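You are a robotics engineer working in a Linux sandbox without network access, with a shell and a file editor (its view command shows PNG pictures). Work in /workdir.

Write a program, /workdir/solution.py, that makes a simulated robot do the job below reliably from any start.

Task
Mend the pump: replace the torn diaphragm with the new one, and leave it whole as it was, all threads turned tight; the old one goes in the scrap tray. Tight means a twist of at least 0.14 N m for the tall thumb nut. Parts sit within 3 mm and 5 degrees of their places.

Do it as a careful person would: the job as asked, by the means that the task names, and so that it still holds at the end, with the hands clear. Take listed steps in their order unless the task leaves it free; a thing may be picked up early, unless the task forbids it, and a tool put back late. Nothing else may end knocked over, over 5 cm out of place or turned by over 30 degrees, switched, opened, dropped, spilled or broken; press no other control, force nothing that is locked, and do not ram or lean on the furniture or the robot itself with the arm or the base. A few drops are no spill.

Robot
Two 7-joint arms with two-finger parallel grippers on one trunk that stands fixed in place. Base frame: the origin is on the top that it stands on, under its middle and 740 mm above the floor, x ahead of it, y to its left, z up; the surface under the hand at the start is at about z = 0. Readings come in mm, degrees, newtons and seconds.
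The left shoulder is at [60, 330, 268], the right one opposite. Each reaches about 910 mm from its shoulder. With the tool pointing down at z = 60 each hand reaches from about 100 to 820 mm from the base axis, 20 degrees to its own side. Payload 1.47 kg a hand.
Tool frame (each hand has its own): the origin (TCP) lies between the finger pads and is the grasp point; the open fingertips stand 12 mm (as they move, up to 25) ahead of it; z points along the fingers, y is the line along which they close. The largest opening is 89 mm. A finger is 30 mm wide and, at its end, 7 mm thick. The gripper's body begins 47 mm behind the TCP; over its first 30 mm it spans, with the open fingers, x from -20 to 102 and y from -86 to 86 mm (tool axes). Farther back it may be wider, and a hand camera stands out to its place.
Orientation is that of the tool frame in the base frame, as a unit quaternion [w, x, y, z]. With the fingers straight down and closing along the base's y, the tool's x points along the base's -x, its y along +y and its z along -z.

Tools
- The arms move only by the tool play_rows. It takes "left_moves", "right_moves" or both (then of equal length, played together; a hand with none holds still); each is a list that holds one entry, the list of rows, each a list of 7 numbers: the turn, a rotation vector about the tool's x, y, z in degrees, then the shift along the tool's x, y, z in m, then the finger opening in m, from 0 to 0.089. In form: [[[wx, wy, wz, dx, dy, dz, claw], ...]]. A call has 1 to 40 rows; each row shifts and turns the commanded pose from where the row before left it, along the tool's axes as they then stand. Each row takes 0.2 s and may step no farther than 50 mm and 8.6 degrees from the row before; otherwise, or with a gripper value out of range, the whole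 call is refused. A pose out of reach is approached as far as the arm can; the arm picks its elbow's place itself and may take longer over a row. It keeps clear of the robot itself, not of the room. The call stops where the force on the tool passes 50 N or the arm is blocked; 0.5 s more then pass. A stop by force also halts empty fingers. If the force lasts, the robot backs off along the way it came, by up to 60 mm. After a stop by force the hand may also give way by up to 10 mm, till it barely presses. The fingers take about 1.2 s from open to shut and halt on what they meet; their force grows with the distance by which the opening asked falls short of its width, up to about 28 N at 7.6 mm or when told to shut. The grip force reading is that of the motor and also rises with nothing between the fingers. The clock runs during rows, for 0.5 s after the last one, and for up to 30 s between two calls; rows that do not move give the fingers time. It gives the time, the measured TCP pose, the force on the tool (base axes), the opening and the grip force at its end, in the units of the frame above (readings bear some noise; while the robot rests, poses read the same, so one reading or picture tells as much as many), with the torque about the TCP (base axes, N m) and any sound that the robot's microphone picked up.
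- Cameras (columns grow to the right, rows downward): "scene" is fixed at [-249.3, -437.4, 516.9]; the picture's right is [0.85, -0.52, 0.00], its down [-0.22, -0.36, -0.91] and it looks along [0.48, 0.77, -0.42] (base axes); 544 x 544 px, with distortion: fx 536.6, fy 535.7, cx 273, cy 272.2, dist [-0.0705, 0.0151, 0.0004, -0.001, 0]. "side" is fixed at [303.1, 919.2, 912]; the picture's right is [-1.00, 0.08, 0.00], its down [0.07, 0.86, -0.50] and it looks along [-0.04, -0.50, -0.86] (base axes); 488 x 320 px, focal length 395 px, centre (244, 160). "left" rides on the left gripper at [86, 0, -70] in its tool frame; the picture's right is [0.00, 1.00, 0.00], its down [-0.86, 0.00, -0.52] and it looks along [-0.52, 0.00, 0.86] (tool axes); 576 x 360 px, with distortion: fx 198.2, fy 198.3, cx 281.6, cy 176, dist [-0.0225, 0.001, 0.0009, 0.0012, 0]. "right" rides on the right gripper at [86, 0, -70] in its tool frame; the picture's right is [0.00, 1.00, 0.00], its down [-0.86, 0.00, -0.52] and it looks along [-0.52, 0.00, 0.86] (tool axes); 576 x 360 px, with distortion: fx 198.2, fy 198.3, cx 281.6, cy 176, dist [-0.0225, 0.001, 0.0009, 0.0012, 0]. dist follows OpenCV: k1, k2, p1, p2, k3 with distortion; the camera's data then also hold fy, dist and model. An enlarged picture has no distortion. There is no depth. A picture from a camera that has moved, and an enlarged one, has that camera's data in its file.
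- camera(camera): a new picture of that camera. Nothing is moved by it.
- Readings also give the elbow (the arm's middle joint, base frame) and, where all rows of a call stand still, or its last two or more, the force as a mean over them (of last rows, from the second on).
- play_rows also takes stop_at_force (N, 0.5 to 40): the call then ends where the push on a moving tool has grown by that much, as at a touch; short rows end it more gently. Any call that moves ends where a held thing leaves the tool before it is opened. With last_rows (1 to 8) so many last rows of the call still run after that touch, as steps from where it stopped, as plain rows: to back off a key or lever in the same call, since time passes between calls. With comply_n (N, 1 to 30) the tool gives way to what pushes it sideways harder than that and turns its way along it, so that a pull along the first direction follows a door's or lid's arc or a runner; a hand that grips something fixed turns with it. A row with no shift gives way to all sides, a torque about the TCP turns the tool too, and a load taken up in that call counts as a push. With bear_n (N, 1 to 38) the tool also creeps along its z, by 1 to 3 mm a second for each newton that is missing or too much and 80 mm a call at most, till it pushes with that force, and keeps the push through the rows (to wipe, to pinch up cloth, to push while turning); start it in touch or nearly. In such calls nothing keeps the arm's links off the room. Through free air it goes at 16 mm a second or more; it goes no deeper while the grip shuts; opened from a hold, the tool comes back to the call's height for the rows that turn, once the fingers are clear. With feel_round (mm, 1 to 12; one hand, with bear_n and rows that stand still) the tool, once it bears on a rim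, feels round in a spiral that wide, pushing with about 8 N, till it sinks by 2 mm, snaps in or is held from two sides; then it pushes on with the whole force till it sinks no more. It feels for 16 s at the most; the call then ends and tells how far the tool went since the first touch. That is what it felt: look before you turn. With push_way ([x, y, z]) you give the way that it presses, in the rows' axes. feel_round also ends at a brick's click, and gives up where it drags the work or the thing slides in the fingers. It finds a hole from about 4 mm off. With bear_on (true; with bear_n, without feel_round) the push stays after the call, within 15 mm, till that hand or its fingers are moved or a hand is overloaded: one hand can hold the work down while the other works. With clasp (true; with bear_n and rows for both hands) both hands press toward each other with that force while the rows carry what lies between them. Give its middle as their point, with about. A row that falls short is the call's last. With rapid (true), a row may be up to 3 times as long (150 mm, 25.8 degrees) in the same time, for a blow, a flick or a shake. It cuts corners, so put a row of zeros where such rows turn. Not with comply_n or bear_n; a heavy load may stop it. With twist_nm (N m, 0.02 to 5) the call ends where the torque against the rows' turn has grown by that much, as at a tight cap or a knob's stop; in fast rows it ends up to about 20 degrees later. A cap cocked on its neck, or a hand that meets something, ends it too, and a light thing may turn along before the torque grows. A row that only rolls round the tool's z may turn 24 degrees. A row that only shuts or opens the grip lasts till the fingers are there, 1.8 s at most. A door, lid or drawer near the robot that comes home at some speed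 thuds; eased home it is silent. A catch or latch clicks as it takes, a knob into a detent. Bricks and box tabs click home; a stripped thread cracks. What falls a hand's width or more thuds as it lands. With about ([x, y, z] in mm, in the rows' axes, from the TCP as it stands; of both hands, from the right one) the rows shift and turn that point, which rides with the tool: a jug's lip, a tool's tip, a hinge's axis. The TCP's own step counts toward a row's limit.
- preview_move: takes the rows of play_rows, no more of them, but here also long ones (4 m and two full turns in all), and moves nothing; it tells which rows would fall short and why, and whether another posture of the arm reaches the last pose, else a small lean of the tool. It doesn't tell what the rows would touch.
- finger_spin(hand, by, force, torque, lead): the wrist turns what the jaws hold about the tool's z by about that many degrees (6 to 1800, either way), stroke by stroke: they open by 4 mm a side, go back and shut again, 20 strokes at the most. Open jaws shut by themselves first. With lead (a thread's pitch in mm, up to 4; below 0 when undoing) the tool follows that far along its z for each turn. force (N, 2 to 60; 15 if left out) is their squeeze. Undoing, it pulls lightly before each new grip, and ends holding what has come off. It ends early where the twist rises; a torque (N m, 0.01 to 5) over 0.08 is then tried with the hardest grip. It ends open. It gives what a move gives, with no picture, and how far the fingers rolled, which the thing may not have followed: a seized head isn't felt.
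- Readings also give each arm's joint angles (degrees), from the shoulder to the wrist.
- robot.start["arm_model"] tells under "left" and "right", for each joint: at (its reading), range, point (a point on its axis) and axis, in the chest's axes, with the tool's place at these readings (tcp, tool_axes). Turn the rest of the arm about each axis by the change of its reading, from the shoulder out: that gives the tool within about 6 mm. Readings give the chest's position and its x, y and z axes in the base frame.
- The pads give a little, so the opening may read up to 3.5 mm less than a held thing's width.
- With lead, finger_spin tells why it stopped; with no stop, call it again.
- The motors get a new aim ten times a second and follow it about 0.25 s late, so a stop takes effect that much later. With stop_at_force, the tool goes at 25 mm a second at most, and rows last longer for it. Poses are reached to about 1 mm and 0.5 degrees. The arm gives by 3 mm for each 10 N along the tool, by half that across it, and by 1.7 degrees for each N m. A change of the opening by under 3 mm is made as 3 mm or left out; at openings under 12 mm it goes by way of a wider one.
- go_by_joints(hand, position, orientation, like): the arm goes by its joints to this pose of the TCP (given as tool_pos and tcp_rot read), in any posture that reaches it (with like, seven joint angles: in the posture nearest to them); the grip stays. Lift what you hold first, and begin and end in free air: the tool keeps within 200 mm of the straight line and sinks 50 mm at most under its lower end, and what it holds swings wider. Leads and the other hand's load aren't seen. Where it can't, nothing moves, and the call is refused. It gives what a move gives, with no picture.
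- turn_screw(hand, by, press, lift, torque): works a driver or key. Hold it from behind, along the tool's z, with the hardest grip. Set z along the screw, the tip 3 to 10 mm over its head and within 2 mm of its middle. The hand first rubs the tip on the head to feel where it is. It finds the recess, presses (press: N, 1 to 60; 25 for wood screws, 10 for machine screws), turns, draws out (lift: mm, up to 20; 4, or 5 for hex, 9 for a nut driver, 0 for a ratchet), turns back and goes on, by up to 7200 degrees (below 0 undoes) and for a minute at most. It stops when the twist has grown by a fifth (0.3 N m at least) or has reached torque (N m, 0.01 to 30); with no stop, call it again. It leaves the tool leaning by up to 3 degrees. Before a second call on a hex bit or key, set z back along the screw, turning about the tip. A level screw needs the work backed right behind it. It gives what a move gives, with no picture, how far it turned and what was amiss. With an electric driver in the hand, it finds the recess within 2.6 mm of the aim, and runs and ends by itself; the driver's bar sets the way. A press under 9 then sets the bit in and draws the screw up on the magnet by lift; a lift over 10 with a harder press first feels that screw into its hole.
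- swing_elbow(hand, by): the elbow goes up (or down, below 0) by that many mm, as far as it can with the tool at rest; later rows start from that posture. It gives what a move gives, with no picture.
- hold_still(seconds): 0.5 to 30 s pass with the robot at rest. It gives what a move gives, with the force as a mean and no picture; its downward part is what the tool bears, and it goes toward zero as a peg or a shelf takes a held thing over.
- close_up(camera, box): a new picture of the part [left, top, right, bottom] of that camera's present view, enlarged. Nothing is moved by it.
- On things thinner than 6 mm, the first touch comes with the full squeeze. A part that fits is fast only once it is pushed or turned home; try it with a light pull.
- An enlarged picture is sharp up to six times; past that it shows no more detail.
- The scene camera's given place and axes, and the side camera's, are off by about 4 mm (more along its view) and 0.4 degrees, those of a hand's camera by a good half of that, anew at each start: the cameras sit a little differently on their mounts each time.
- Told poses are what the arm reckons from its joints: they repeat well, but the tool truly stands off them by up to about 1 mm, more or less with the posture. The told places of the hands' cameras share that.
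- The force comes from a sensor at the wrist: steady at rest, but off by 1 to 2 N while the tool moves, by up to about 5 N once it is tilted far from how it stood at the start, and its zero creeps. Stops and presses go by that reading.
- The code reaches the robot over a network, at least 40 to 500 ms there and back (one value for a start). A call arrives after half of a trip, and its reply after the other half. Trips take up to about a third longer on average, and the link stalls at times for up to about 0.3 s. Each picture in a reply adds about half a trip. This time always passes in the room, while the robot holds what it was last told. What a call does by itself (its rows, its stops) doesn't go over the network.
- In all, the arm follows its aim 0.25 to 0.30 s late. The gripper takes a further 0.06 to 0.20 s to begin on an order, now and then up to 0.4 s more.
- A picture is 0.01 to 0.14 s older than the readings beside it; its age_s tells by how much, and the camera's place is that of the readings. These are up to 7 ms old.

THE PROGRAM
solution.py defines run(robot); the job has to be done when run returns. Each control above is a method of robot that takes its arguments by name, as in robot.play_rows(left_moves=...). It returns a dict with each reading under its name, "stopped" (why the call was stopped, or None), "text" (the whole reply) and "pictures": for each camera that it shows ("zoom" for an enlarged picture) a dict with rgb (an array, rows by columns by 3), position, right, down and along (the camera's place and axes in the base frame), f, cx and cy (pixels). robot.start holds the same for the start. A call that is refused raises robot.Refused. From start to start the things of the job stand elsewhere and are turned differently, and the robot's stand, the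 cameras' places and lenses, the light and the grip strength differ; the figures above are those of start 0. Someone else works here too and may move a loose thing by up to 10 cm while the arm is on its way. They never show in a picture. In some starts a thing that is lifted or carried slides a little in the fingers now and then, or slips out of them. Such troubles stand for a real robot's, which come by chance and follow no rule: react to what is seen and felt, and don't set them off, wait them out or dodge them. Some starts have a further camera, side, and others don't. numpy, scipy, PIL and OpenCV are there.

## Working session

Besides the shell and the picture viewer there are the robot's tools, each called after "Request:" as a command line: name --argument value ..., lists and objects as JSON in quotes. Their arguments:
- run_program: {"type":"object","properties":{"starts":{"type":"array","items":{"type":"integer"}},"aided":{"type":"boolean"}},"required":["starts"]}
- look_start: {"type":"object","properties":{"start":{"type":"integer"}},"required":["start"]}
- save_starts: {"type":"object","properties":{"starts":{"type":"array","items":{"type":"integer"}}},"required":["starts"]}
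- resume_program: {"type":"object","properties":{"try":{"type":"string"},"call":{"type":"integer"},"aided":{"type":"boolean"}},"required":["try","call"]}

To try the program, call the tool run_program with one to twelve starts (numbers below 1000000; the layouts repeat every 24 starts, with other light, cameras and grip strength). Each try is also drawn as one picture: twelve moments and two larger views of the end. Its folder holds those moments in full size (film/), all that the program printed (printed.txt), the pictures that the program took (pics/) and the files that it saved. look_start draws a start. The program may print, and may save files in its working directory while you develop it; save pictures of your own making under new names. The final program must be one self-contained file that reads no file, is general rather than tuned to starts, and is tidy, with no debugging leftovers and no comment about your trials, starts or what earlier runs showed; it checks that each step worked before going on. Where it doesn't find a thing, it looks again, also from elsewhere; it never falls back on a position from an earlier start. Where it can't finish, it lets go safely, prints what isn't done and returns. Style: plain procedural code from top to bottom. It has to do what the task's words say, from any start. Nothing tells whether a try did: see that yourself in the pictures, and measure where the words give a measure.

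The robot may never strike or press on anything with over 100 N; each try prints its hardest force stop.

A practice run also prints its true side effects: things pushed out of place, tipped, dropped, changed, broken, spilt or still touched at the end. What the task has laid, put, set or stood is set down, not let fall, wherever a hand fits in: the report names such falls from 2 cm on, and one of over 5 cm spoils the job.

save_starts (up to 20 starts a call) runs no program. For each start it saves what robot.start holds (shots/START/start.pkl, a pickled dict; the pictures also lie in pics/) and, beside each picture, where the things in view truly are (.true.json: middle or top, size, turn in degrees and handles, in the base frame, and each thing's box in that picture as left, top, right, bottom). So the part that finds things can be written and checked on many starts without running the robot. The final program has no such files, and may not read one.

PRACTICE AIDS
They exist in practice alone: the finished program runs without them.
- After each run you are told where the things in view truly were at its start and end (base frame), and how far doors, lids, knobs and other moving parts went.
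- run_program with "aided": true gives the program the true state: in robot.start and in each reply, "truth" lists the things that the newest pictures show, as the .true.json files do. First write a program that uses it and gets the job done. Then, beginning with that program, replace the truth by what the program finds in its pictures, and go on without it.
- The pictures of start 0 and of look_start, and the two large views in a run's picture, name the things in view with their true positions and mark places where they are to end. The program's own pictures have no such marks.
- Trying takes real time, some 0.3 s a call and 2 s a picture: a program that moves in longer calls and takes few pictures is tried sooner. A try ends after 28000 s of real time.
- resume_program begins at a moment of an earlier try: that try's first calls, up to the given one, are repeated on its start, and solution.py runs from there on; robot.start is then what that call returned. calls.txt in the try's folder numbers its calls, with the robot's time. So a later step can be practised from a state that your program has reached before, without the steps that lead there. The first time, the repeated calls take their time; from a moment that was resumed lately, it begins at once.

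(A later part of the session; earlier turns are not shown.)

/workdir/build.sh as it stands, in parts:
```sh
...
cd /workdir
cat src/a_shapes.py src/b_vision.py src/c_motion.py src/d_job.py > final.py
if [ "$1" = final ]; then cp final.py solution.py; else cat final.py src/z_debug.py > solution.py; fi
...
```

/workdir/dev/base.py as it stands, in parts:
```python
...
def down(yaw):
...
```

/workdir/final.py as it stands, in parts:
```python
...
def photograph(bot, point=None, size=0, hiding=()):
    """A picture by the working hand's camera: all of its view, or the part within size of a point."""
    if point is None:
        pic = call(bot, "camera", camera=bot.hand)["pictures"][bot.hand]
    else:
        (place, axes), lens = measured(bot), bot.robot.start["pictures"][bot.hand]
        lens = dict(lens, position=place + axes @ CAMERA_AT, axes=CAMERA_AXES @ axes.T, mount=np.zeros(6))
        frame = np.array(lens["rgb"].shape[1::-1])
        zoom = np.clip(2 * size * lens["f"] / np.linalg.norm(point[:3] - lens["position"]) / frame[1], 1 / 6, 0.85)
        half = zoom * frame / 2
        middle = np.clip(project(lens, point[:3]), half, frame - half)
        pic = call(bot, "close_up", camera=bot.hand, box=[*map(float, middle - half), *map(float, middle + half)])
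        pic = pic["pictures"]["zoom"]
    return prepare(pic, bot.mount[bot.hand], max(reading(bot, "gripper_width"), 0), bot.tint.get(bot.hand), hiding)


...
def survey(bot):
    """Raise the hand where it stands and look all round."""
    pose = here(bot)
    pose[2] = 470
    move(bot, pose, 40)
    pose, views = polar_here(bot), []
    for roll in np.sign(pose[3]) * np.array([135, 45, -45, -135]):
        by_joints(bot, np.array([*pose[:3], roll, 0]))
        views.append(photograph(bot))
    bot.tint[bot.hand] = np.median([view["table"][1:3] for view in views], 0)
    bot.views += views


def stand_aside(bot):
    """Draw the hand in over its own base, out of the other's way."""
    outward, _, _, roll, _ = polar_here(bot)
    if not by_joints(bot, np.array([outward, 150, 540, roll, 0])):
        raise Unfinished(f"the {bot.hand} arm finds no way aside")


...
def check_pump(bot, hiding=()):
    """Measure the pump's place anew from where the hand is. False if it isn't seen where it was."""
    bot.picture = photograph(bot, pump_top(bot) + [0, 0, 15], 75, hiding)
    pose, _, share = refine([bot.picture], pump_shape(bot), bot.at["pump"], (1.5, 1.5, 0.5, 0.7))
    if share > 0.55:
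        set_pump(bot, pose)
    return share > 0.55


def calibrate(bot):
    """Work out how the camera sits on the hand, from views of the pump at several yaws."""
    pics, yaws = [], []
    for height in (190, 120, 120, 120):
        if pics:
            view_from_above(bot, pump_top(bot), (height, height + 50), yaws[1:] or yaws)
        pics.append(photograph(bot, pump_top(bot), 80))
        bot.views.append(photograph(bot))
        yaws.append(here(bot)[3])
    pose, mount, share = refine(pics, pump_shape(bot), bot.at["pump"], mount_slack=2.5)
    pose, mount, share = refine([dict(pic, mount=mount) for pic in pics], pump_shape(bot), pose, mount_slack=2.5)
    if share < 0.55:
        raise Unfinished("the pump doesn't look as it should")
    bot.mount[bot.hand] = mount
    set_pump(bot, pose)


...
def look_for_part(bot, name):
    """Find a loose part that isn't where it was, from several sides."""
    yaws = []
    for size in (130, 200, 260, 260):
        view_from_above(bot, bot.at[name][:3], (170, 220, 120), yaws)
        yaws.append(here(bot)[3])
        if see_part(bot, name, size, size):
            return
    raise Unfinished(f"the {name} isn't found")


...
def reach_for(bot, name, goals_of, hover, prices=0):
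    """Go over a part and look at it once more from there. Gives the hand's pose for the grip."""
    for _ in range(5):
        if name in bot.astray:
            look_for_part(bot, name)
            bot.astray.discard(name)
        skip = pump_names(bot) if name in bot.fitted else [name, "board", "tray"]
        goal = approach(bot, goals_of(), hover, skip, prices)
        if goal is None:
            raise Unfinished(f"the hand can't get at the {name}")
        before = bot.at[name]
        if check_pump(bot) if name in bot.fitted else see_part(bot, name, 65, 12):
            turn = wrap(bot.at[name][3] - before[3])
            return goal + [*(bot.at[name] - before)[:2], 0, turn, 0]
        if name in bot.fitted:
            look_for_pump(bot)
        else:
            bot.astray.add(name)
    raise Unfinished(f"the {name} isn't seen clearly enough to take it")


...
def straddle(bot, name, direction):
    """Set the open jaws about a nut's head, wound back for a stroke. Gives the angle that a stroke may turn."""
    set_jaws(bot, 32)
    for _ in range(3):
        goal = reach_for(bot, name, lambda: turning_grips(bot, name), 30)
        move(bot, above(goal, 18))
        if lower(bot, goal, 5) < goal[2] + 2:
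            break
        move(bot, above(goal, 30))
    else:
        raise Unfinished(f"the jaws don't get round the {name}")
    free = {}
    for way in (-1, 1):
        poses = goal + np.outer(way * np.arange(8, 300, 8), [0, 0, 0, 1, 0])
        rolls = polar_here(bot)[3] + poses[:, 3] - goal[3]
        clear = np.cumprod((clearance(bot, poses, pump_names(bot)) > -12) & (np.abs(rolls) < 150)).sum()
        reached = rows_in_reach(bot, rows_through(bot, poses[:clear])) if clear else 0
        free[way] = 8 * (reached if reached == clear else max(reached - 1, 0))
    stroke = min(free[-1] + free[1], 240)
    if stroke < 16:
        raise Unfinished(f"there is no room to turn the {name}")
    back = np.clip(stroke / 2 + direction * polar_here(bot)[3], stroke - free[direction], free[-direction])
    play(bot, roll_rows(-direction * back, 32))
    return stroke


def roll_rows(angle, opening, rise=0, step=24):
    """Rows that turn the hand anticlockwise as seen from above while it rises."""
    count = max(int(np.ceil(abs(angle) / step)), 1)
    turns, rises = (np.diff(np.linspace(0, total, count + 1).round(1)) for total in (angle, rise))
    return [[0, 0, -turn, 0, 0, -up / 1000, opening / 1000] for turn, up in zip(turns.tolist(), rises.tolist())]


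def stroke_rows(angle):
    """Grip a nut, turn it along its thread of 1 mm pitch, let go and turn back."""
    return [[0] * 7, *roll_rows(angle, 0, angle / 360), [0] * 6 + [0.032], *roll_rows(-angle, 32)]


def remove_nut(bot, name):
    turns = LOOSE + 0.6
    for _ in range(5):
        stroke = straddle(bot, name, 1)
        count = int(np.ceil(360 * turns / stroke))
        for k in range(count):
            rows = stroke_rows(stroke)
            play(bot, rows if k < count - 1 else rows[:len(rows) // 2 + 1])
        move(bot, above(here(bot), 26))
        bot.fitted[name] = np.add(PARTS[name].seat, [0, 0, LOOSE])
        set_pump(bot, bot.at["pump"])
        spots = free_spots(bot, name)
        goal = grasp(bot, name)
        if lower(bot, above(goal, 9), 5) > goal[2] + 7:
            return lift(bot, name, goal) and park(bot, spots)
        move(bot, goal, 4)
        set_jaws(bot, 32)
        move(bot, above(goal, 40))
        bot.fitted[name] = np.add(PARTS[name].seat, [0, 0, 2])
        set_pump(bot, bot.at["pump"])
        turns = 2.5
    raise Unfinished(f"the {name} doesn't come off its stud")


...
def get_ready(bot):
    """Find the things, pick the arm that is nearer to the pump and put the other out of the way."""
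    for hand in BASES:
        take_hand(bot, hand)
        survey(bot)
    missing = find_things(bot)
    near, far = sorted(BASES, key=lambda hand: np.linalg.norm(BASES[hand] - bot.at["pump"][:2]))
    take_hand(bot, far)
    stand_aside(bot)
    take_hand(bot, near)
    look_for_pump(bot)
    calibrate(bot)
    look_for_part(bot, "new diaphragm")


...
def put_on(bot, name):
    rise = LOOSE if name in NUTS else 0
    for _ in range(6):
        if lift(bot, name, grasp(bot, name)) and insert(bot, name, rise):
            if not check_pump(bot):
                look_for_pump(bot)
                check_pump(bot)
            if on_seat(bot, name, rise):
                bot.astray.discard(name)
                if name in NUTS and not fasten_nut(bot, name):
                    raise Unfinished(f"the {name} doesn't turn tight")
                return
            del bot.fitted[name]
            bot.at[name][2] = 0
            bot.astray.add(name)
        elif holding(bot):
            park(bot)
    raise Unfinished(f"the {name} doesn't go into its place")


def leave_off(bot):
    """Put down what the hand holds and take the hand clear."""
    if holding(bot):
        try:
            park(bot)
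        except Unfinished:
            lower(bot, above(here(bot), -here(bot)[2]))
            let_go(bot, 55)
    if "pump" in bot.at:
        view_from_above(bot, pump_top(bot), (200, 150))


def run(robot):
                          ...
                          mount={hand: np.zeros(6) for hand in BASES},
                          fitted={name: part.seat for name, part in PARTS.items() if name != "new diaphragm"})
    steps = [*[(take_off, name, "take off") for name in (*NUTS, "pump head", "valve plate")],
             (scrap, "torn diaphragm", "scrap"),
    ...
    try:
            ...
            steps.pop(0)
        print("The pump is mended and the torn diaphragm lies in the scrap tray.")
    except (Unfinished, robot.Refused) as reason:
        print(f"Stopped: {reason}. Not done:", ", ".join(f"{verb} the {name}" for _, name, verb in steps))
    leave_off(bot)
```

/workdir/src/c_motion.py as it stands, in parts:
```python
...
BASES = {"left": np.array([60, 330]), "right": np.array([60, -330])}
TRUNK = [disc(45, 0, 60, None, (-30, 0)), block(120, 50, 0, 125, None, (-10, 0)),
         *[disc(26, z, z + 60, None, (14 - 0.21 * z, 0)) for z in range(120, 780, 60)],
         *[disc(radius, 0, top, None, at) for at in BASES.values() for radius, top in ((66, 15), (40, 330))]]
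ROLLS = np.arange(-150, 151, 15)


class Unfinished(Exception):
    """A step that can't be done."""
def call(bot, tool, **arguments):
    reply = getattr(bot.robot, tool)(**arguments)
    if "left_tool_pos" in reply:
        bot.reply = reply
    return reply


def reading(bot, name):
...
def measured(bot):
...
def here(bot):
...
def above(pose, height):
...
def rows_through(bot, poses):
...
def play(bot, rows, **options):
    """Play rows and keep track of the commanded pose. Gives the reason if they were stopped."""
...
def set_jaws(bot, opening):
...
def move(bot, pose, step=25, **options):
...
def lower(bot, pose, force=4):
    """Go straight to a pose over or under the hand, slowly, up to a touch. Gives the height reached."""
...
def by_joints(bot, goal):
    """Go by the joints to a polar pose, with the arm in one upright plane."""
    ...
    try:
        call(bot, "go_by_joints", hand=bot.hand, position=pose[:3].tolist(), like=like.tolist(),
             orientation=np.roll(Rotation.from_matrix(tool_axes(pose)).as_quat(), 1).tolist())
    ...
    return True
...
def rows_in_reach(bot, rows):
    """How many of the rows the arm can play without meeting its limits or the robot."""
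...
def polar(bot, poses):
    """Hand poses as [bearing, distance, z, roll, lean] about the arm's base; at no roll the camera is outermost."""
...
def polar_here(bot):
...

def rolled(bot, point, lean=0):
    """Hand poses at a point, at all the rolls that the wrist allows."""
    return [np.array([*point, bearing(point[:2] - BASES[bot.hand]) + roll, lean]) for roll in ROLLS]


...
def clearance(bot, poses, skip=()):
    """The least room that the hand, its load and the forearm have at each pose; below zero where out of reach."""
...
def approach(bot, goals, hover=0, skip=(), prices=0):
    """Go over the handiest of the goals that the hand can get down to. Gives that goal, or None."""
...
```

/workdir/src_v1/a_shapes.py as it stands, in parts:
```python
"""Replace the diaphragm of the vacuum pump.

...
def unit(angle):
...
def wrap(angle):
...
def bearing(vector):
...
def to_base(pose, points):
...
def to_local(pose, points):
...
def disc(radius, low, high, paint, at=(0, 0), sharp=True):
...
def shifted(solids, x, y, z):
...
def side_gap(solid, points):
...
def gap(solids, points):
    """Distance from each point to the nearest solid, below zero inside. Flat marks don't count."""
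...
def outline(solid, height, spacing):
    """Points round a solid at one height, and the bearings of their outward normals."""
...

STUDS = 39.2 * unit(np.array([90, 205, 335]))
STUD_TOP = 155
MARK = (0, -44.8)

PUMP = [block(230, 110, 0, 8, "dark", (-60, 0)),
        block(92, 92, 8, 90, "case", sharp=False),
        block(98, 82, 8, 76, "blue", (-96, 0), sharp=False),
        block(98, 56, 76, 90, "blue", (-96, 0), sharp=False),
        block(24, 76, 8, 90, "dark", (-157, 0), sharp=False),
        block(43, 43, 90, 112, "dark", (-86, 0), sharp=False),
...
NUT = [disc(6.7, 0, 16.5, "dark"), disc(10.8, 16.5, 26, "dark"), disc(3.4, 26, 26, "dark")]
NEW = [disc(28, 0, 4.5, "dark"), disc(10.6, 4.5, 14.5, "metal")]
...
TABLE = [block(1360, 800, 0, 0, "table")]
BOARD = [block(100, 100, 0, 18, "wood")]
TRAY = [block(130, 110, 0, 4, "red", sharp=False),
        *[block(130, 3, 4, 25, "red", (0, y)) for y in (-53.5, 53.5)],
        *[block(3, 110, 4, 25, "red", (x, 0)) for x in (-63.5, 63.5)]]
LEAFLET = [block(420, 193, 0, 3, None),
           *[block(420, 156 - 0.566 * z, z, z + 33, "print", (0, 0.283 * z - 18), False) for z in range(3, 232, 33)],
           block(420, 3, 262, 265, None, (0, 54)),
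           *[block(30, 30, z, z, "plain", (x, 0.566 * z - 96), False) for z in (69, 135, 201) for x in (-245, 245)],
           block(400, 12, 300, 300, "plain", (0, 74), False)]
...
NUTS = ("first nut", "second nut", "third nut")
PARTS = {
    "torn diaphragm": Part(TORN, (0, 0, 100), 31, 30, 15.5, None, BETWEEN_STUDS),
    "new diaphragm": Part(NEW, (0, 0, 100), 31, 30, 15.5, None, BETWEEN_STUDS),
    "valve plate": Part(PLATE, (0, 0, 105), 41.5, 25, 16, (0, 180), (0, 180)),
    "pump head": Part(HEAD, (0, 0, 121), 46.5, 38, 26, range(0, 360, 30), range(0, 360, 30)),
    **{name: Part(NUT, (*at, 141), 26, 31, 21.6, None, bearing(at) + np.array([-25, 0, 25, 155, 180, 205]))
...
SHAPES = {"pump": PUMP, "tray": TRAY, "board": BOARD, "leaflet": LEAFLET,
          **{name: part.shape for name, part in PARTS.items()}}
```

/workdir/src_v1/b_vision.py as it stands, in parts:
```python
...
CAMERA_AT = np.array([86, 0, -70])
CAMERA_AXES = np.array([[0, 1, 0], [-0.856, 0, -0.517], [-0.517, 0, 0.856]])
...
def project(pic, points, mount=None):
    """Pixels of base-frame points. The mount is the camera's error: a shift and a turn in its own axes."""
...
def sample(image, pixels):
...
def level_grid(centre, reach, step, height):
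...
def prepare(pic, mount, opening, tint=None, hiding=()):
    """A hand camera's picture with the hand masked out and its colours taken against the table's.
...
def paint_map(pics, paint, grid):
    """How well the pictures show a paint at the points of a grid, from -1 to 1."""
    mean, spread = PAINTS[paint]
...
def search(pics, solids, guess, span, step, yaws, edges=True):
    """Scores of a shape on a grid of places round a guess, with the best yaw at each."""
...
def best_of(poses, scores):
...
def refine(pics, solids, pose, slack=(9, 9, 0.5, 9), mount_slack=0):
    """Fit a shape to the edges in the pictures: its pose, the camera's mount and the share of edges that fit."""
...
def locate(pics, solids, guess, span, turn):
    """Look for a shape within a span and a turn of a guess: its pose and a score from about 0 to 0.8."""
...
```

```bash
cd /workdir && rm -rf src_v2 && cp -r src src_v2 && python3 - <<'EOF'
import re
def sub(path, old, new):
    s=open(path).read(); assert s.count(old)==1,(path,old,s.count(old)); open(path,'w').write(s.replace(old,new))
A,B,C='src/a_shapes.py','src/b_vision.py','src/c_motion.py'
sub(A,'''STUDS = 39.2''','''def corners(solids, pose):
    """For each solid, points round its foot and its top."""
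    return [to_base(pose, np.vstack([outline(s, z, 8)[0] for z in (s.low, s.high)])) for s in solids]


STUDS = 39.2''')
sub(A,'''STUD_TOP = 155
''','''STUD_TOP = 155
LOOSE = 6
UPRIGHT, LYING, UPSIDE_DOWN = 0, 76, 180
''')
open(B,'a').write('''

def fit_mount(pics, solids, guess):
    """The pose of a shape and the camera's mount that agree with pictures from several sides, as in refine."""
    marks = np.column_stack([STUDS, np.full(3, solids[-1].low)])
    seen = [project(pic, to_base(locate([pic], solids, guess, 12, 5)[0], marks)) for pic in pics]

    def misses(values):
        off = [(project(pic, to_base(values[:4], marks), np.append(values[4:], [0, 0, 0])) - pixels) * 200 / pic["f"]
               for pic, pixels in zip(pics, seen)]
        return np.concatenate([np.ravel(off), 5 * values[2:3], values[4:] / 3])

    values = least_squares(misses, np.append(guess, [0, 0, 0]), loss="soft_l1").x
    pose, mount = values[:4], np.append(values[4:], [0, 0, 0])
    for _ in range(2):
        pose, mount, share = refine([dict(pic, mount=mount) for pic in pics], solids, pose, mount_slack=2.5)
    return pose, mount, share


def nut_shade(eye, pose, tilt):
    """How a nut with its head over a pose looks from an eye, on a 1 mm grid 12 mm up. The bore is darkest."""
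    ends = [(s, z) for s in NUT[:2] for z in (s.low, s.high)] + [(NUT[2], 0), (NUT[2], NUT[2].high)]
    rings = np.array([[[*(s.radius * unit(angle)), z] for angle in range(0, 360, 15)] for s, z in ends])
    rings = (rings - rings[2:4].mean((0, 1))) @ Rotation.from_euler("y", tilt, degrees=True).as_matrix().T
    rings = to_base(pose, rings - [0, 0, rings[..., 2].min()])
    flat = eye + (rings - eye) * (pose[2] + 12 - eye[2]) / (rings[..., 2:] - eye[2]) - pose[:3]
    flat = np.int32(4 * (flat[..., 1::-1] + 34.5))
    shade = np.zeros((4 * 69, 4 * 69), np.float32)
    for piece in (flat[0:2], flat[2:4]):
        cv2.fillConvexPoly(shade, cv2.convexHull(piece.reshape(-1, 2)), 1)
    foot, top = rings[4:].mean(1)
    facing = (top - foot) @ (eye - top) / np.linalg.norm(top - foot) / np.linalg.norm(eye - top)
    if abs(facing) > 0.3:
        cv2.fillConvexPoly(shade, flat[5 if facing > 0 else 4], 2)
    return cv2.GaussianBlur(cv2.resize(shade, (69, 69), interpolation=cv2.INTER_AREA), (0, 0), 0.4)


def match_nut(pic, guess):
    """Fit a nut's outline near a guess: its pose, a score from about 0 to 0.9 and its tilt toward its yaw."""
    grid = level_grid(guess, 34 + 12, 1, guess[2] + 12)
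    pixels, blur = project(pic, grid), 0.4 * pic["f"] / np.linalg.norm(guess[:3] - pic["position"])
    dark = cv2.GaussianBlur(pic["log"] @ np.float32([-4 / 3, -1 / 3, 2 / 3]), (0, 0), blur)
    slopes = np.dstack(np.gradient(sample(dark, pixels)))
    clear = cv2.erode(sample(pic["clear"], pixels), np.ones((3, 3))) > 0.99
    slopes *= (clear / np.sqrt((slopes ** 2).sum(-1) + 0.01))[..., None]
    places, fits = level_grid(guess, 12, 1, guess[2]), []
    for tilt, yaw in [(UPRIGHT, 0), (UPSIDE_DOWN, 0), *itertools.product([LYING], range(0, 360, 10))]:
        edges = np.dstack(np.gradient(nut_shade(pic["position"], np.append(guess[:3], yaw), tilt)))
        scores = cv2.matchTemplate(slopes, edges, cv2.TM_CCORR) / np.linalg.norm(edges, axis=-1).sum()
        fits.append((*best_of(np.dstack([places, np.full(scores.shape, yaw)]), scores), tilt))
    return max(fits, key=lambda fit: fit[1])


def locate_nut(pic, guess, span):
    """Look for a nut in any posture among the dark spots within a span of a guess, as in match_nut."""
    spots = [guess]
    if span > 12:
        grid = level_grid(guess, int(span / 3), 3, guess[2] + 12)
        dark = np.float32(paint_map([pic], "dark", grid))
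        spot = cv2.GaussianBlur(dark, (0, 0), 2.5) - cv2.GaussianBlur(dark, (0, 0), 6)
        peaks = spot == cv2.dilate(spot, np.ones((7, 7)))
        spots = grid[peaks][np.argsort(-spot[peaks])[:12]] - [0, 0, 12]
    pose, score, tilt = max((match_nut(pic, spot) for spot in spots), key=lambda fit: fit[1])
    return refine([pic], NUT, pose, (2, 2, 0, 0))[0] if tilt == UPRIGHT else pose, score, tilt
''')
sub(C,'''    reply = getattr(bot.robot, tool)(**arguments)
    if "left_tool_pos" in reply:
        bot.reply = reply
    return reply
''','''    """Use a tool of the robot, keep its readings, and notice if the load has left the jaws."""
    reply = getattr(bot.robot, tool)(**arguments)
    if "left_tool_pos" in reply:
        before, bot.reply = reading(bot, "tool_pos"), reply
        if bot.held and reading(bot, "gripper_width") < 0.6 * PARTS[bot.held].width:
            place = reading(bot, "tool_pos") if reply.get("stopped") else before
            bot.at[bot.held] = np.array([*place[:2], 0, 0])
            bot.astray.add(bot.held)
            bot.held = None
    return reply
''')
sub(C,'''def rolled(bot, point, lean=0):
    """Hand poses at a point, at all the rolls that the wrist allows."""
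    return [np.array([*point, bearing(point[:2] - BASES[bot.hand]) + roll, lean]) for roll in ROLLS]
''','''def pinch(point, yaw, lean=0):
    """The hand's pose with the TCP at a point; when leaning, with the fingertips where they would be without."""
    upright, leaning = unit(lean)
    height = point[2] + FINGER_TIP * (upright - 1) + 15 * abs(leaning)
    return np.array([*(point[:2] + FINGER_TIP * leaning * unit(yaw)), height, yaw, lean])


def rolled(bot, point, lean=0, rolls=range(-150, 151, 15)):
    return [pinch(point, bearing(point[:2] - BASES[bot.hand]) + roll, lean) for roll in rolls]
''')
sub(C,'ROLLS = np.arange(-150, 151, 15)\n','FINGER_TIP = 24\n')
EOF
cat > src/d_job.py <<'EOF'


# ---------------------------------------------------------------- finding the things

def photograph(bot, point=None, size=0, hiding=(), load=False):
    """A picture by the working hand's camera: all of its view, or the part within size of a point.

    What the hand holds is masked out, unless it is the load that is to be looked at.
    """
    if point is None:
        pic = call(bot, "camera", camera=bot.hand)["pictures"][bot.hand]
    else:
        (place, axes), lens = measured(bot), bot.robot.start["pictures"][bot.hand]
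        lens = dict(lens, position=place + axes @ CAMERA_AT, axes=CAMERA_AXES @ axes.T, mount=np.zeros(6))
        frame = np.array(lens["rgb"].shape[1::-1])
        zoom = np.clip(2 * size * lens["f"] / np.linalg.norm(point[:3] - lens["position"]) / frame[1], 1 / 6, 0.85)
        half = zoom * frame / 2
        middle = np.clip(project(lens, point[:3]), half, frame - half)
        pic = call(bot, "close_up", camera=bot.hand, box=[*map(float, middle - half), *map(float, middle + half)])
        pic = pic["pictures"]["zoom"]
    if bot.held and not load:
        part = PARTS[bot.held]
        round_it = disc(max(s.radius for s in part.shape) + 2, -4, part.shape[-1].high, None)
        hiding = [*hiding, *corners([round_it], above(here(bot), -part.grip))]
    return prepare(pic, bot.mount[bot.hand], max(reading(bot, "gripper_width"), 0), bot.tint.get(bot.hand), hiding)


def take_hand(bot, hand):
    bot.hand = hand
    bot.aim, bot.opening = measured(bot), float(np.clip(reading(bot, "gripper_width"), 0, 89))


def survey(bot):
    """Raise the hand where it stands and look all round."""
    pose = here(bot)
    pose[2] = 470
    move(bot, pose, 40)
    pose, views = polar_here(bot), []
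    for roll in np.copysign(1, pose[3]) * np.array([135, 45, -45, -135]):
        by_joints(bot, np.array([*pose[:3], roll, 0]))
        views.append(photograph(bot))
    bot.tint[bot.hand] = np.median([view["table"][1:3] for view in views], 0)
    bot.views += views


def stand_aside(bot):
    """Draw the hand in over its own base, out of the other's way."""
    outward, _, _, roll, _ = polar_here(bot)
    if not by_joints(bot, np.array([outward, 150, 540, roll, 0])):
        raise Unfinished(f"the {bot.hand} arm finds no way aside")


def pump_shape(bot):
    return PUMP + [s for name, seat in bot.fitted.items() for s in shifted(SHAPES[name], *seat)]


def pump_names(bot):
    return ["pump", *bot.fitted]


def pump_top(bot):
    return to_base(bot.at["pump"], [0, 0, 130])


def set_pump(bot, pose):
    bot.at["pump"] = pose
    for name, seat in bot.fitted.items():
        bot.at[name] = np.append(to_base(pose, seat), pose[3])


def set_fitted(bot, name, rise):
    bot.fitted[name] = np.add(PARTS[name].seat, [0, 0, rise])
    set_pump(bot, bot.at["pump"])


def off_seat(bot, name):
    """How far a part is from its place on the pump."""
    return np.linalg.norm(np.subtract(bot.fitted.get(name, np.inf), PARTS[name].seat))


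def on_table(bot, points):
    """How far points lie inside the table's edge."""
    return -side_gap(TABLE[0], to_local(bot.table, points))


def spot_in_views(bot, solids, step):
    """The likeliest pose of a shape on the table in the wide views."""
    poses, scores = search(bot.views, solids, bot.table * [1, 1, 0, 0], 780, step, np.arange(0, 360, 8), edges=False)
    return best_of(poses, np.where(on_table(bot, poses[..., :3]) > 0, scores, -1))[0]


def find_things(bot):
    """Note roughly where the large things stand."""
    bot.table, _ = best_of(*search(bot.views, TABLE, np.array([50, 0, 0, 0]), 500, 10, np.arange(0, 180, 1.5)))
    set_pump(bot, spot_in_views(bot, pump_shape(bot), 10))
    bot.at["tray"] = spot_in_views(bot, TRAY, 10)
    bot.at["board"] = spot_in_views(bot, BOARD + shifted(NEW, 0, 0, BOARD[0].high), 7)
    bot.at["new diaphragm"] = bot.at["board"] + [0, 0, BOARD[0].high, 0]
    pose = spot_in_views(bot, LEAFLET, 14)
    pose, score = best_of(*search(bot.views, LEAFLET, pose, 60, 4, pose[3] + np.arange(-12, 13, 1.5)))
    if score > 0.33:
        bot.at["leaflet"] = pose


def view_from_above(bot, point, heights, shun=()):
    """Bring the camera over a point, best at the first of the heights and at a yaw well away from those to shun."""
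    goals, prices = [], []
    for (rank, height), back, yaw in itertools.product(enumerate(heights), (40, 0, -60), range(0, 360, 20)):
        goals.append([*(point[:2] - back * unit(yaw)), point[2] + height, yaw, 0])
        prices.append(25 * rank + 0.4 * abs(back - 40) + 3 * max([0, *(100 - abs(wrap(yaw - old)) for old in shun)]))
    return approach(bot, goals, prices=np.array(prices)) is not None


def check_pump(bot):
    """Measure the pump's place anew from where the hand is. False if it isn't seen where it was."""
    pics, solids, slack = [photograph(bot, pump_top(bot) + [0, 0, 15], 75)], pump_shape(bot), (1.5, 1.5, 0.5, 0.7)
    fits = [refine(pics, solids, bot.at["pump"], slack)]
    if fits[0][2] < 0.68:
        fits.append(refine(pics, solids, locate(pics, solids, bot.at["pump"], 15, 10)[0], slack))
    pose, _, share = max(fits, key=lambda fit: fit[2])
    if share > 0.55:
        set_pump(bot, pose)
    return share > 0.55


def calibrate(bot):
    """Work out how the camera sits on the hand, from views of the pump at several yaws."""
    for least in (0.75, 0.7, 0.6):
        look_for(bot, "pump")
        pics, yaws = [], []
        for _ in range(4):
            if pics:
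                view_from_above(bot, pump_top(bot), (120, 170), yaws[1:] or yaws)
            pics.append(photograph(bot, pump_top(bot), 80))
            bot.views.append(photograph(bot))
            yaws.append(here(bot)[3])
        pose, mount, share = fit_mount(pics, pump_shape(bot), bot.at["pump"])
        if share > least:
            bot.mount[bot.hand] = mount
            return set_pump(bot, pose)
    raise Unfinished("the pump doesn't look as it should")


def see_pump(bot, guess, span):
    pic = photograph(bot, to_base(guess, [0, 0, 130]), span + 40)
    pose, score = locate([pic], pump_shape(bot), guess, span, 40 if span < 150 else 180)
    if score > 0.3:
        set_pump(bot, pose)
    return score > 0.3


def see(bot, name, guess, span):
    """Look from where the hand is for a loose thing within a span of a guess, and note where it is."""
    if name == "pump":
        return see_pump(bot, guess, span)
    others = [other for other in ("pump", *PARTS) if other not in (name, bot.held, *bot.astray)]
    pic = photograph(bot, guess[:3] + [0, 0, 10], span + 53,
                     [piece for other in others for piece in corners(SHAPES[other], bot.at[other])])
    near_board = name in PARTS and np.linalg.norm(guess[:2] - bot.at["board"][:2]) < span + 150
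    turn = 0 if "diaphragm" in name else 20 if span < 30 else 180
    fits = []
    for height in {guess[2], 0, near_board * BOARD[0].high}:
        start = np.array([*guess[:2], height, guess[3]])
        fit = locate_nut(pic, start, span) if name in NUTS else (*locate([pic], SHAPES[name], start, span, turn), UPRIGHT)
        fits.append((*fit, height))
    pose, score, tilt, height = max(fits, key=lambda fit: fit[1])
    if score < (0.6 if name in NUTS else 0.45 if name in PARTS else 0.25):
        return False
    bot.at[name], bot.tilt[name] = np.array([*pose[:2], height, pose[3]]), tilt
    return True


def see_on_pump(bot, name):
    """Look from where the hand is for a part that has slipped onto the pump: into its place, or short of it."""
    part, pump = PARTS[name], bot.at["pump"]
    pic = photograph(bot, pump_top(bot) + [0, 0, 15], 75)
    on_studs = STUD_TOP - part.seat[2]
    fits = []
    for rise in (LOOSE,) if name in NUTS else (0, 5) if part.yaws is None else (0, on_studs / 2, on_studs):
        start = np.append(to_base(pump, np.add(part.seat, [0, 0, rise])), pump[3])
        fits.append((*locate([pic], part.shape, start, 20 if rise and name not in NUTS else 4, 10 * bool(part.yaws)), rise))
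    pose, score, rise = max(fits, key=lambda fit: fit[1])
    if score < 0.5:
        return False
    set_fitted(bot, name, rise)
    if np.linalg.norm(pose[:2] - bot.at[name][:2]) > 2.2:
        bot.fitted[name][:2] = to_local(pump, pose[:3])[:2]
        set_pump(bot, pump)
    return True


def look_for(bot, name):
    """Find a thing that may not be where it was: near there from several sides, then all over the table."""
    last, top, yaws = bot.at[name], np.array([0, 0, 130 if name == "pump" else 0]), []
    bot.astray.discard(name)
    if name in PARTS and np.linalg.norm(last[:2] - pump_top(bot)[:2]) < 70:
        for _ in range(2):
            view_from_above(bot, pump_top(bot), (100, 140), yaws)
            yaws.append(here(bot)[3])
            if see_on_pump(bot, name):
                return
    yaws = []
    for span in (110, 180, 250):
        view_from_above(bot, last[:3] + top, (180, 220, 130), yaws)
        yaws.append(here(bot)[3])
        if see(bot, name, last, span):
            return
    lookouts = level_grid(bot.table, 3, 220, 0).reshape(-1, 3)
    lookouts = lookouts[(on_table(bot, lookouts) > 0) & (np.linalg.norm(lookouts[:, :2] - BASES[bot.hand], axis=1) < 650)]
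    for spot in sorted(lookouts, key=lambda spot: np.linalg.norm(spot - last[:3])):
        if view_from_above(bot, spot + top, (220, 280, 160)) and see(bot, name, np.append(spot, 0), 180):
            return
    raise Unfinished(f"the {name} isn't found")


# ---------------------------------------------------------------- handling the parts

LEAN = 14
TRIES = 10


def seat_grips(bot, name, yaws, rise=0):
    part, pump = PARTS[name], bot.at["pump"]
    point = to_base(pump, np.add(part.seat, [0, 0, part.grip + rise]))
    return np.array([pinch(point, pump[3] + yaw) for yaw in yaws])


def can_tip(tilt, yaw, lean):
    """Whether a fallen nut can be tipped toward upright when it is gripped at this yaw against its own and this lean."""
    return lean > 0 and (tilt == UPSIDE_DOWN or tilt == LYING and abs(wrap(yaw)) < 90)


def grips(bot, name):
    """The hand poses that grip a part where it is, and their prices."""
    part, pose, tilt = PARTS[name], bot.at[name], bot.tilt.get(name)
    point = pose[:3] + [0, 0, part.grip]
    if name in bot.fitted:
        return np.array([pinch(point, pose[3] + yaw) for yaw in part.pump_yaws]), 0
    yaws = np.array((0, 180) if tilt == LYING else part.yaws or range(0, 360, 15))
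    prices = np.zeros(len(yaws))
    if part.yaws:
        there = seat_grips(bot, name, yaws)
        prices = 8 * np.maximum(20 - clearance(bot, there, pump_names(bot)), 0) \
            + 8 * np.maximum(np.abs(polar(bot, there)[:, 3]) - 120, 0)
    choices = list(itertools.product(zip(yaws, prices), (0, LEAN)))
    return (np.array([pinch(point, pose[3] + yaw, lean) for (yaw, _), lean in choices]),
            np.array([price + (-300 if can_tip(tilt, yaw, lean) else 100 * lean) for (yaw, price), lean in choices]))


def reach_for(bot, name, grips_of, hover):
    """Go over a part and look at it once more from there. Gives the hand's pose for the grip."""
    for _ in range(TRIES):
        goals, prices = grips_of(bot, name)
        goal = approach(bot, goals, hover, pump_names(bot) if name in bot.fitted else [name, "board", "tray"], prices)
        if goal is None:
            raise Unfinished(f"the hand can't get at the {name}")
        tilt = bot.tilt.get(name)
        if not (check_pump(bot) if name in bot.fitted else see(bot, name, bot.at[name], 12)):
            look_for(bot, "pump" if name in bot.fitted else name)
            continue
        changes = grips_of(bot, name)[0] - goal
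        changes[:, 3] = wrap(changes[:, 3])
        change = min(changes, key=np.linalg.norm)
        if np.linalg.norm(change) < 25 and bot.tilt.get(name) == tilt:
            return goal + change
    raise Unfinished(f"the {name} isn't seen clearly enough to take it")


def pick_up(bot, name):
    """Grip a part and lift it straight up till it is clear. Gives whether the hand then holds it."""
    part = PARTS[name]
    hover = 55 if name not in bot.fitted else 30 if name in NUTS else 70
    set_jaws(bot, part.opening)
    goal = reach_for(bot, name, grips, hover)
    move(bot, above(goal, max(hover - 20, 30)))
    if lower(bot, goal, 5) < goal[2] + 6:
        set_jaws(bot, 0)
    if abs(reading(bot, "gripper_width") - part.width) > 3:
        bot.fitted.pop(name, None)
        bot.astray.add(name)
    elif name in NUTS and name in bot.fitted and lower(bot, above(goal, 9), 5) < goal[2] + 7:
        move(bot, goal, 4)
        set_fitted(bot, name, LOOSE - 2)
    else:
        bot.held, bot.held_yaw, bot.held_lean = name, goal[3] - bot.at[name][3], goal[4]
        height = STUD_TOP + 14 - bot.at[name][2] if name in bot.fitted else 30
        bot.fitted.pop(name, None)
        move(bot, above(goal, height), 10)
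        return bot.held is not None
    set_jaws(bot, part.opening)
    move(bot, above(goal, hover))
    return False


def free_spots(bot, name):
    """Places for a part on the bare table, the handiest first, each with its price."""
    pump = bot.at["pump"]
    reach = max(np.hypot(s.x, s.y) + s.radius for s in SHAPES[name])
    grid = level_grid(pump, 40, 12, 0)
    bare = np.max([paint_map([view], "table", grid) for view in bot.views], 0)
    bare = cv2.erode(cv2.blur(np.float32(bare), (2, 2)), np.ones((2 * int(reach / 12) + 3,) * 2))
    room = np.minimum(gap(TRUNK, grid + [0, 0, 5]), on_table(bot, grid) - 30)
    for other, pose in bot.at.items():
        if other != name:
            room = np.minimum(room, np.min([side_gap(s, to_local(pose, grid)) for s in SHAPES[other]], 0))
    distance = np.linalg.norm(grid[..., :2] - BASES[bot.hand], axis=-1)
    price = np.linalg.norm(grid - pump[:3], axis=-1) + 200 * np.maximum(0.6 - bare, 0) \
        + 2 * np.maximum(reach + 60 - room, 0) + 1.5 * np.maximum(290 - distance, 0)
    price[(room < reach + 32) | (distance < 230) | (distance > 600)] = np.inf
    spots = []
    while price.min() < np.inf:
        spots.append((grid.reshape(-1, 3)[price.argmin()], price.min()))
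        price[np.linalg.norm(grid - spots[-1][0], axis=-1) < 35] = np.inf
    return spots


def let_go(bot, rise):
    """Open the jaws on a part that stands, and rise."""
    name, bot.held = bot.held, None
    set_jaws(bot, PARTS[name].opening)
    move(bot, above(here(bot), rise), 15)


def set_down(bot, goal, height):
    """Lower the held part till it stands on a surface at about this height, leave it there and look at it."""
    name = bot.held
    move(bot, above(goal, 20))
    if bot.held:
        lower(bot, above(goal, -4))
    if bot.held:
        place = goal[:2] - FINGER_TIP * unit(goal[4])[1] * unit(goal[3])
        bot.at[name] = np.array([*place, height, goal[3] - bot.held_yaw])
        let_go(bot, 55)
        if not see(bot, name, bot.at[name], 12):
            bot.astray.add(name)


def park(bot):
    """Put the held part on the table. A fallen nut is tipped onto its foot, or else laid so that it can be."""
    name, tilt, goals, prices = bot.held, bot.tilt.get(bot.held), [], []
    ways = [(roll, bot.held_lean, 2 * abs(wrap(roll - bot.held_yaw)) * (tilt == LYING)) for roll in range(-135, 136, 30)]
    if can_tip(tilt, bot.held_yaw, bot.held_lean):
        ways = [(roll, bot.held_lean - LYING + short, 10 * short) for roll in (-15, 0, 15) for short in (0, 5, 10)]
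    for (spot, price), (roll, lean, extra) in itertools.product(free_spots(bot, name), ways):
        goals += rolled(bot, spot + [0, 0, PARTS[name].grip], lean, [roll])
        prices.append(price + extra)
    goal = approach(bot, goals, 30, prices=np.array(prices)) if goals else None
    if bot.held and goal is None:
        raise Unfinished(f"there is no place to put the {name}")
    if bot.held:
        set_down(bot, goal, 0)


def held_offset(bot):
    """How the held part has shifted and turned in the jaws, as far as that is clearly seen."""
    part, hand = PARTS[bot.held], np.append(reading(bot, "tool_pos"), here(bot)[3])
    meant = hand - [0, 0, part.grip, bot.held_yaw]
    pic = photograph(bot, hand[:3] - [0, 0, 20], 60 if part.yaws else 30, load=True)
    slack = (2, 2, 3, 2) if part.yaws else (0.2, 0.2, 3, 0)
    fits = [refine([pic], part.shape, meant - [0, 0, slide, 0], slack) for slide in (0, 4, 8, 12)]
    pose, _, share = max(fits, key=lambda fit: fit[2])
    return np.append(pose - meant, 0) * (share > 0.5)


def insert(bot):
    """Put the held part in its place on the pump, feeling for the studs if it lands on them.

    It is let go only if it has gone down to the height of its seat, or a nut to the start of its thread.
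    """
    name, part = bot.held, PARTS[bot.held]
    rise = LOOSE if name in NUTS else 0
    on_studs = STUD_TOP - part.seat[2] - rise
    for _ in range(3):
        yaws = [bot.held_yaw] if part.yaws else part.pump_yaws
        goal = approach(bot, seat_grips(bot, name, yaws, rise), on_studs + 20, pump_names(bot))
        if not bot.held or goal is None:
            return
        yaw = goal[3] - bot.at["pump"][3]
        if check_pump(bot):
            break
        look_for(bot, "pump")
        if not bot.held:
            return
    else:
        return
    goal = seat_grips(bot, name, [yaw], rise)[0]
    if bot.held and "diaphragm" not in name:
        goal -= held_offset(bot)
    move(bot, above(goal, on_studs + 12), 8)
    for force in (4, 8, 12):
        short = lower(bot, above(goal, -3), force) - goal[2] if bot.held else 0
        if bot.held and abs(short - on_studs) < 3.5:
            play(bot, [[0] * 7] * 2, bear_n=5 if name in NUTS else 8, feel_round=4)
            bot.aim = measured(bot)
            goal[[0, 1, 3]] = here(bot)[[0, 1, 3]]
            short = here(bot)[2] - goal[2]
        if short < 3.5:
            break
    if bot.held and short < 3.5:
        set_fitted(bot, name, rise)
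        let_go(bot, 30 if name in NUTS else 70)
    else:
        move(bot, above(goal, on_studs + 20), 10)


# ---------------------------------------------------------------- the thumb nuts

TURN_GRIP = 39.5
TURN_OPENING = 32


def turning_grips(bot, name):
    return np.array(rolled(bot, bot.at[name][:3] + [0, 0, TURN_GRIP])), 0


def roll_rows(angle, opening, rise=0, step=24):
    """Rows that turn the hand anticlockwise as seen from above while it rises."""
    count = max(int(np.ceil(abs(angle) / step)), 1)
    turns, rises = (np.diff(np.linspace(0, total, count + 1).round(1)) for total in (angle, rise))
    return [[0, 0, -turn, 0, 0, -up / 1000, opening / 1000] for turn, up in zip(turns.tolist(), rises.tolist())]


def stroke_rows(angle):
    """Grip a nut, turn it along its thread of 1 mm pitch, let go and turn back."""
    return [[0] * 7, *roll_rows(angle, 0, angle / 360), *roll_rows(0, TURN_OPENING), *roll_rows(-angle, TURN_OPENING)]


def straddle(bot, name, direction):
    """Set the open jaws about a nut's head and wind them back. Gives the angles of a stroke and of the winding."""
    set_jaws(bot, TURN_OPENING)
    for _ in range(3):
        goal = reach_for(bot, name, turning_grips, 24)
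        move(bot, above(goal, 18))
        if lower(bot, goal, 5) < goal[2] + 2:
            break
        move(bot, above(goal, 24))
    else:
        raise Unfinished(f"the jaws don't get round the {name}")
    free = {}
    for way in (-1, 1):
        poses = goal + np.outer(way * np.arange(8, 300, 8), [0, 0, 0, 1, 0])
        rolls = polar_here(bot)[3] + poses[:, 3] - goal[3]
        clear = np.cumprod((clearance(bot, poses, pump_names(bot)) > -12) & (np.abs(rolls) < 150)).sum()
        reached = rows_in_reach(bot, rows_through(bot, poses[:clear])) if clear else 0
        free[way] = 8 * (reached if reached == clear else max(reached - 1, 0))
    stroke = min(free[-1] + free[1], 240)
    if stroke < 16:
        raise Unfinished(f"there is no room to turn the {name}")
    back = np.clip(stroke / 2 + direction * polar_here(bot)[3], stroke - free[direction], free[-direction])
    play(bot, roll_rows(-direction * back, TURN_OPENING))
    return direction * stroke, -direction * back


def withdraw(bot, wound):
    """Take the open jaws off a nut the way they came."""
    play(bot, roll_rows(-wound, TURN_OPENING))
    move(bot, above(here(bot), 20))


def unscrew(bot, name):
    """Turn a nut back till it should sit loose on its stud."""
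    stroke, wound = straddle(bot, name, 1)
    for _ in range(int(np.ceil(360 * (LOOSE + 0.6 - off_seat(bot, name)) / stroke))):
        if play(bot, stroke_rows(stroke)):
            raise Unfinished(f"the hand meets something at the {name}")
    withdraw(bot, wound)
    set_fitted(bot, name, LOOSE)


def turn_back(bot, start):
    """Open the jaws where a clockwise stroke has stopped and go back to its start."""
    play(bot, roll_rows(0, TURN_OPENING) + roll_rows((start[3] - here(bot)[3] + 20) % 360 - 20, TURN_OPENING))
    move(bot, start)


def tighten(bot, stroke):
    """Turn a seated nut on slowly till the jaws nearly slip. Gives whether the twist needed was felt."""
    start = here(bot)
    for twist in (0.2, 0.17, 0.15):
        stopped = play(bot, [[0] * 7, *roll_rows(max(stroke, -48), 0, step=2)], twist_nm=twist)
        turn_back(bot, start)
        if stopped and "torque" in stopped:
            return True
    return False


def fasten(bot, name):
    """Run a nut down its stud and turn it tight. Gives whether it is tight, and not before it could be down."""
    stroke, wound = straddle(bot, name, -1)
    start, rise, tight = here(bot), off_seat(bot, name), False
    while not tight and rise > -5:
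        stopped = play(bot, stroke_rows(stroke), twist_nm=0.1)
        rise += stroke / 360
        start[2] = max(start[2] + stroke / 360, PARTS[name].seat[2] + TURN_GRIP)
        if stopped:
            turn_back(bot, start)
            tight = tighten(bot, stroke)
        elif abs(here(bot)[2] - start[2]) > 0.3:
            move(bot, start)
    withdraw(bot, wound)
    set_fitted(bot, name, 0)
    if not tight:
        del bot.fitted[name]
        bot.astray.add(name)
    elif rise > LOOSE / 2:
        unscrew(bot, name)
    return tight and rise <= LOOSE / 2


# ---------------------------------------------------------------- the job

def get_ready(bot):
    """Find the things, pick the arm that is nearer to the pump and put the other out of the way."""
    for hand in BASES:
        take_hand(bot, hand)
        survey(bot)
    find_things(bot)
    near, far = sorted(BASES, key=lambda hand: np.linalg.norm(BASES[hand] - bot.at["pump"][:2]))
    take_hand(bot, far)
    stand_aside(bot)
    take_hand(bot, near)
    calibrate(bot)
    look_for(bot, "new diaphragm")
    look_for(bot, "tray")


def take_off(bot, name):
    """Take a part off the pump and put it on the table."""
    for _ in range(TRIES):
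        if name in NUTS and off_seat(bot, name) < LOOSE:
            unscrew(bot, name)
        if pick_up(bot, name):
            park(bot)
        if name in bot.astray:
            look_for(bot, name)
        if name not in bot.fitted:
            return
    raise Unfinished(f"the {name} doesn't come off")


def scrap(bot, name):
    """Take a part out of the pump and lay it in the tray."""
    floor = TRAY[0].high
    for _ in range(TRIES):
        if bot.held or pick_up(bot, name):
            tray, goals, prices = bot.at["tray"], [], []
            for x, y, lean in itertools.product((0, -18, 18), (0, -10, 10), (0, 6, 12, 18)):
                goals += rolled(bot, to_base(tray, [x, y, floor + PARTS[name].grip]), lean)
                prices += [2 * np.hypot(x, y) + 20 * lean] * (len(goals) - len(prices))
            goal = approach(bot, goals, 55, ["tray"], np.array(prices))
            if bot.held and (goal is None or not see(bot, "tray", tray, 130)):
                look_for(bot, "tray")
            elif bot.held and np.linalg.norm(bot.at["tray"][:2] - tray[:2]) < 10:
                set_down(bot, goal, floor)
        if name in bot.astray:
            look_for(bot, name)
        if not bot.held and side_gap(TRAY[0], to_local(bot.at["tray"], bot.at[name][:3])) < -22:
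            return
    raise Unfinished(f"the {name} doesn't get into the tray")


def put_on(bot, name):
    """Put a part in its place on the pump; a nut is turned tight."""
    for _ in range(TRIES):
        if off_seat(bot, name) > (LOOSE if name in NUTS else 0) + 1 and pick_up(bot, name):
            if not bot.held_lean and not bot.tilt.get(name):
                insert(bot)
            if bot.held:
                park(bot)
        if name in bot.astray:
            look_for(bot, name)
        if off_seat(bot, name) < 1 or name in NUTS and off_seat(bot, name) < LOOSE + 1 and fasten(bot, name):
            return
    raise Unfinished(f"the {name} doesn't go into its place")


def leave_off(bot):
    """Put down what the hand holds and take the hand clear."""
    try:
        if bot.held:
            park(bot)
    except (Unfinished, bot.robot.Refused):
        lower(bot, above(here(bot), -here(bot)[2]))
        if bot.held:
            let_go(bot, 55)
    if "pump" in bot.at:
        view_from_above(bot, pump_top(bot), (200, 150))


def run(robot):
    bot = SimpleNamespace(robot=robot, reply=robot.start, views=[], tint={}, at={}, tilt={}, held=None, astray=set(),
                          mount={hand: np.zeros(6) for hand in BASES},
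                          fitted={name: part.seat for name, part in PARTS.items() if name != "new diaphragm"})
    steps = [*[(take_off, name, "take off") for name in (*NUTS, "pump head", "valve plate")],
             (scrap, "torn diaphragm", "scrap"),
             *[(put_on, name, "fit") for name in ("new diaphragm", "valve plate", "pump head", *NUTS)]]
    try:
        get_ready(bot)
        while steps:
            step, name, _ = steps[0]
            step(bot, name)
            steps.pop(0)
        print("The pump is mended and the torn diaphragm lies in the scrap tray.")
    except (Unfinished, robot.Refused) as reason:
        print(f"Stopped: {reason}. Not done:", ", ".join(f"{verb} the {name}" for _, name, verb in steps))
    leave_off(bot)
EOF
```

```text
(no output)
```

```bash
cd /workdir && wc -l src/*.py && grep -n "^def " src/d_job.py | cut -c1-70 | tr '\n' ';' && tail -5 src/d_job.py && grep -n "FINGER_TIP\|^def pinch\|^def fit_mount\|^def locate_nut\|^def corners\|^LOOSE" src/[abc]*.py
```

```text
  150 src/a_shapes.py
  314 src/b_vision.py
  283 src/c_motion.py
  606 src/d_job.py
   62 src/z_debug.py
 1415 total
5:def photograph(bot, point=None, size=0, hiding=(), load=False):;28:def take_hand(bot, hand):;33:def survey(bot):;46:def stand_aside(bot):;53:def pump_shape(bot):;57:def pump_names(bot):;61:def pump_top(bot):;65:def set_pump(bot, pose):;71:def set_fitted(bot, name, rise):;76:def off_seat(bot, name):;81:def on_table(bot, points):;86:def spot_in_views(bot, solids, step):;92:def find_things(bot):;105:def view_from_above(bot, point, heights, shun=()):;114:def check_pump(bot):;126:def calibrate(bot):;144:def see_pump(bot, guess, span):;152:def see(bot, name, guess, span):;173:def see_on_pump(bot, name):;192:def look_for(bot, name):;222:def seat_grips(bot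, name, yaws, rise=0):;228:def can_tip(tilt, yaw, lean):;233:def grips(bot, name):;250:def reach_for(bot, name, grips_of, hover):;269:def pick_up(bot, name):;295:def free_spots(bot, name):;317:def let_go(bot, rise):;324:def set_down(bot, goal, height):;338:def park(bot):;354:def held_offset(bot):;365:def insert(bot):;412:def turning_grips(bot, name):;416:def roll_rows(angle, opening, rise=0, step=24):;423:def stroke_rows(angle):;428:def straddle(bot, name, direction):;454:def withdraw(bot, wound):;460:def unscrew(bot, name):;470:def turn_back(bot, start):;476:def tighten(bot, stroke):;487:def fasten(bot, name):;512:def get_ready(bot):;527:def take_off(bot, name):;541:def scrap(bot, name):;562:def put_on(bot, name):;577:def leave_off(bot):;590:def run(robot):;            steps.pop(0)
        print("The pump is mended and the torn diaphragm lies in the scrap tray.")
    except (Unfinished, robot.Refused) as reason:
        print(f"Stopped: {reason}. Not done:", ", ".join(f"{verb} the {name}" for _, name, verb in steps))
    leave_off(bot)
src/a_shapes.py:92:def corners(solids, pose):
src/a_shapes.py:99:LOOSE = 6
src/b_vision.py:253:def fit_mount(pics, solids, guess):
src/b_vision.py:304:def locate_nut(pic, guess, span):
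src/c_motion.py:9:FINGER_TIP = 24
src/c_motion.py:160:def pinch(point, yaw, lean=0):
src/c_motion.py:163:    height = point[2] + FINGER_TIP * (upright - 1) + 15 * abs(leaning)
src/c_motion.py:164:    return np.array([*(point[:2] + FINGER_TIP * leaning * unit(yaw)), height, yaw, lean])
```

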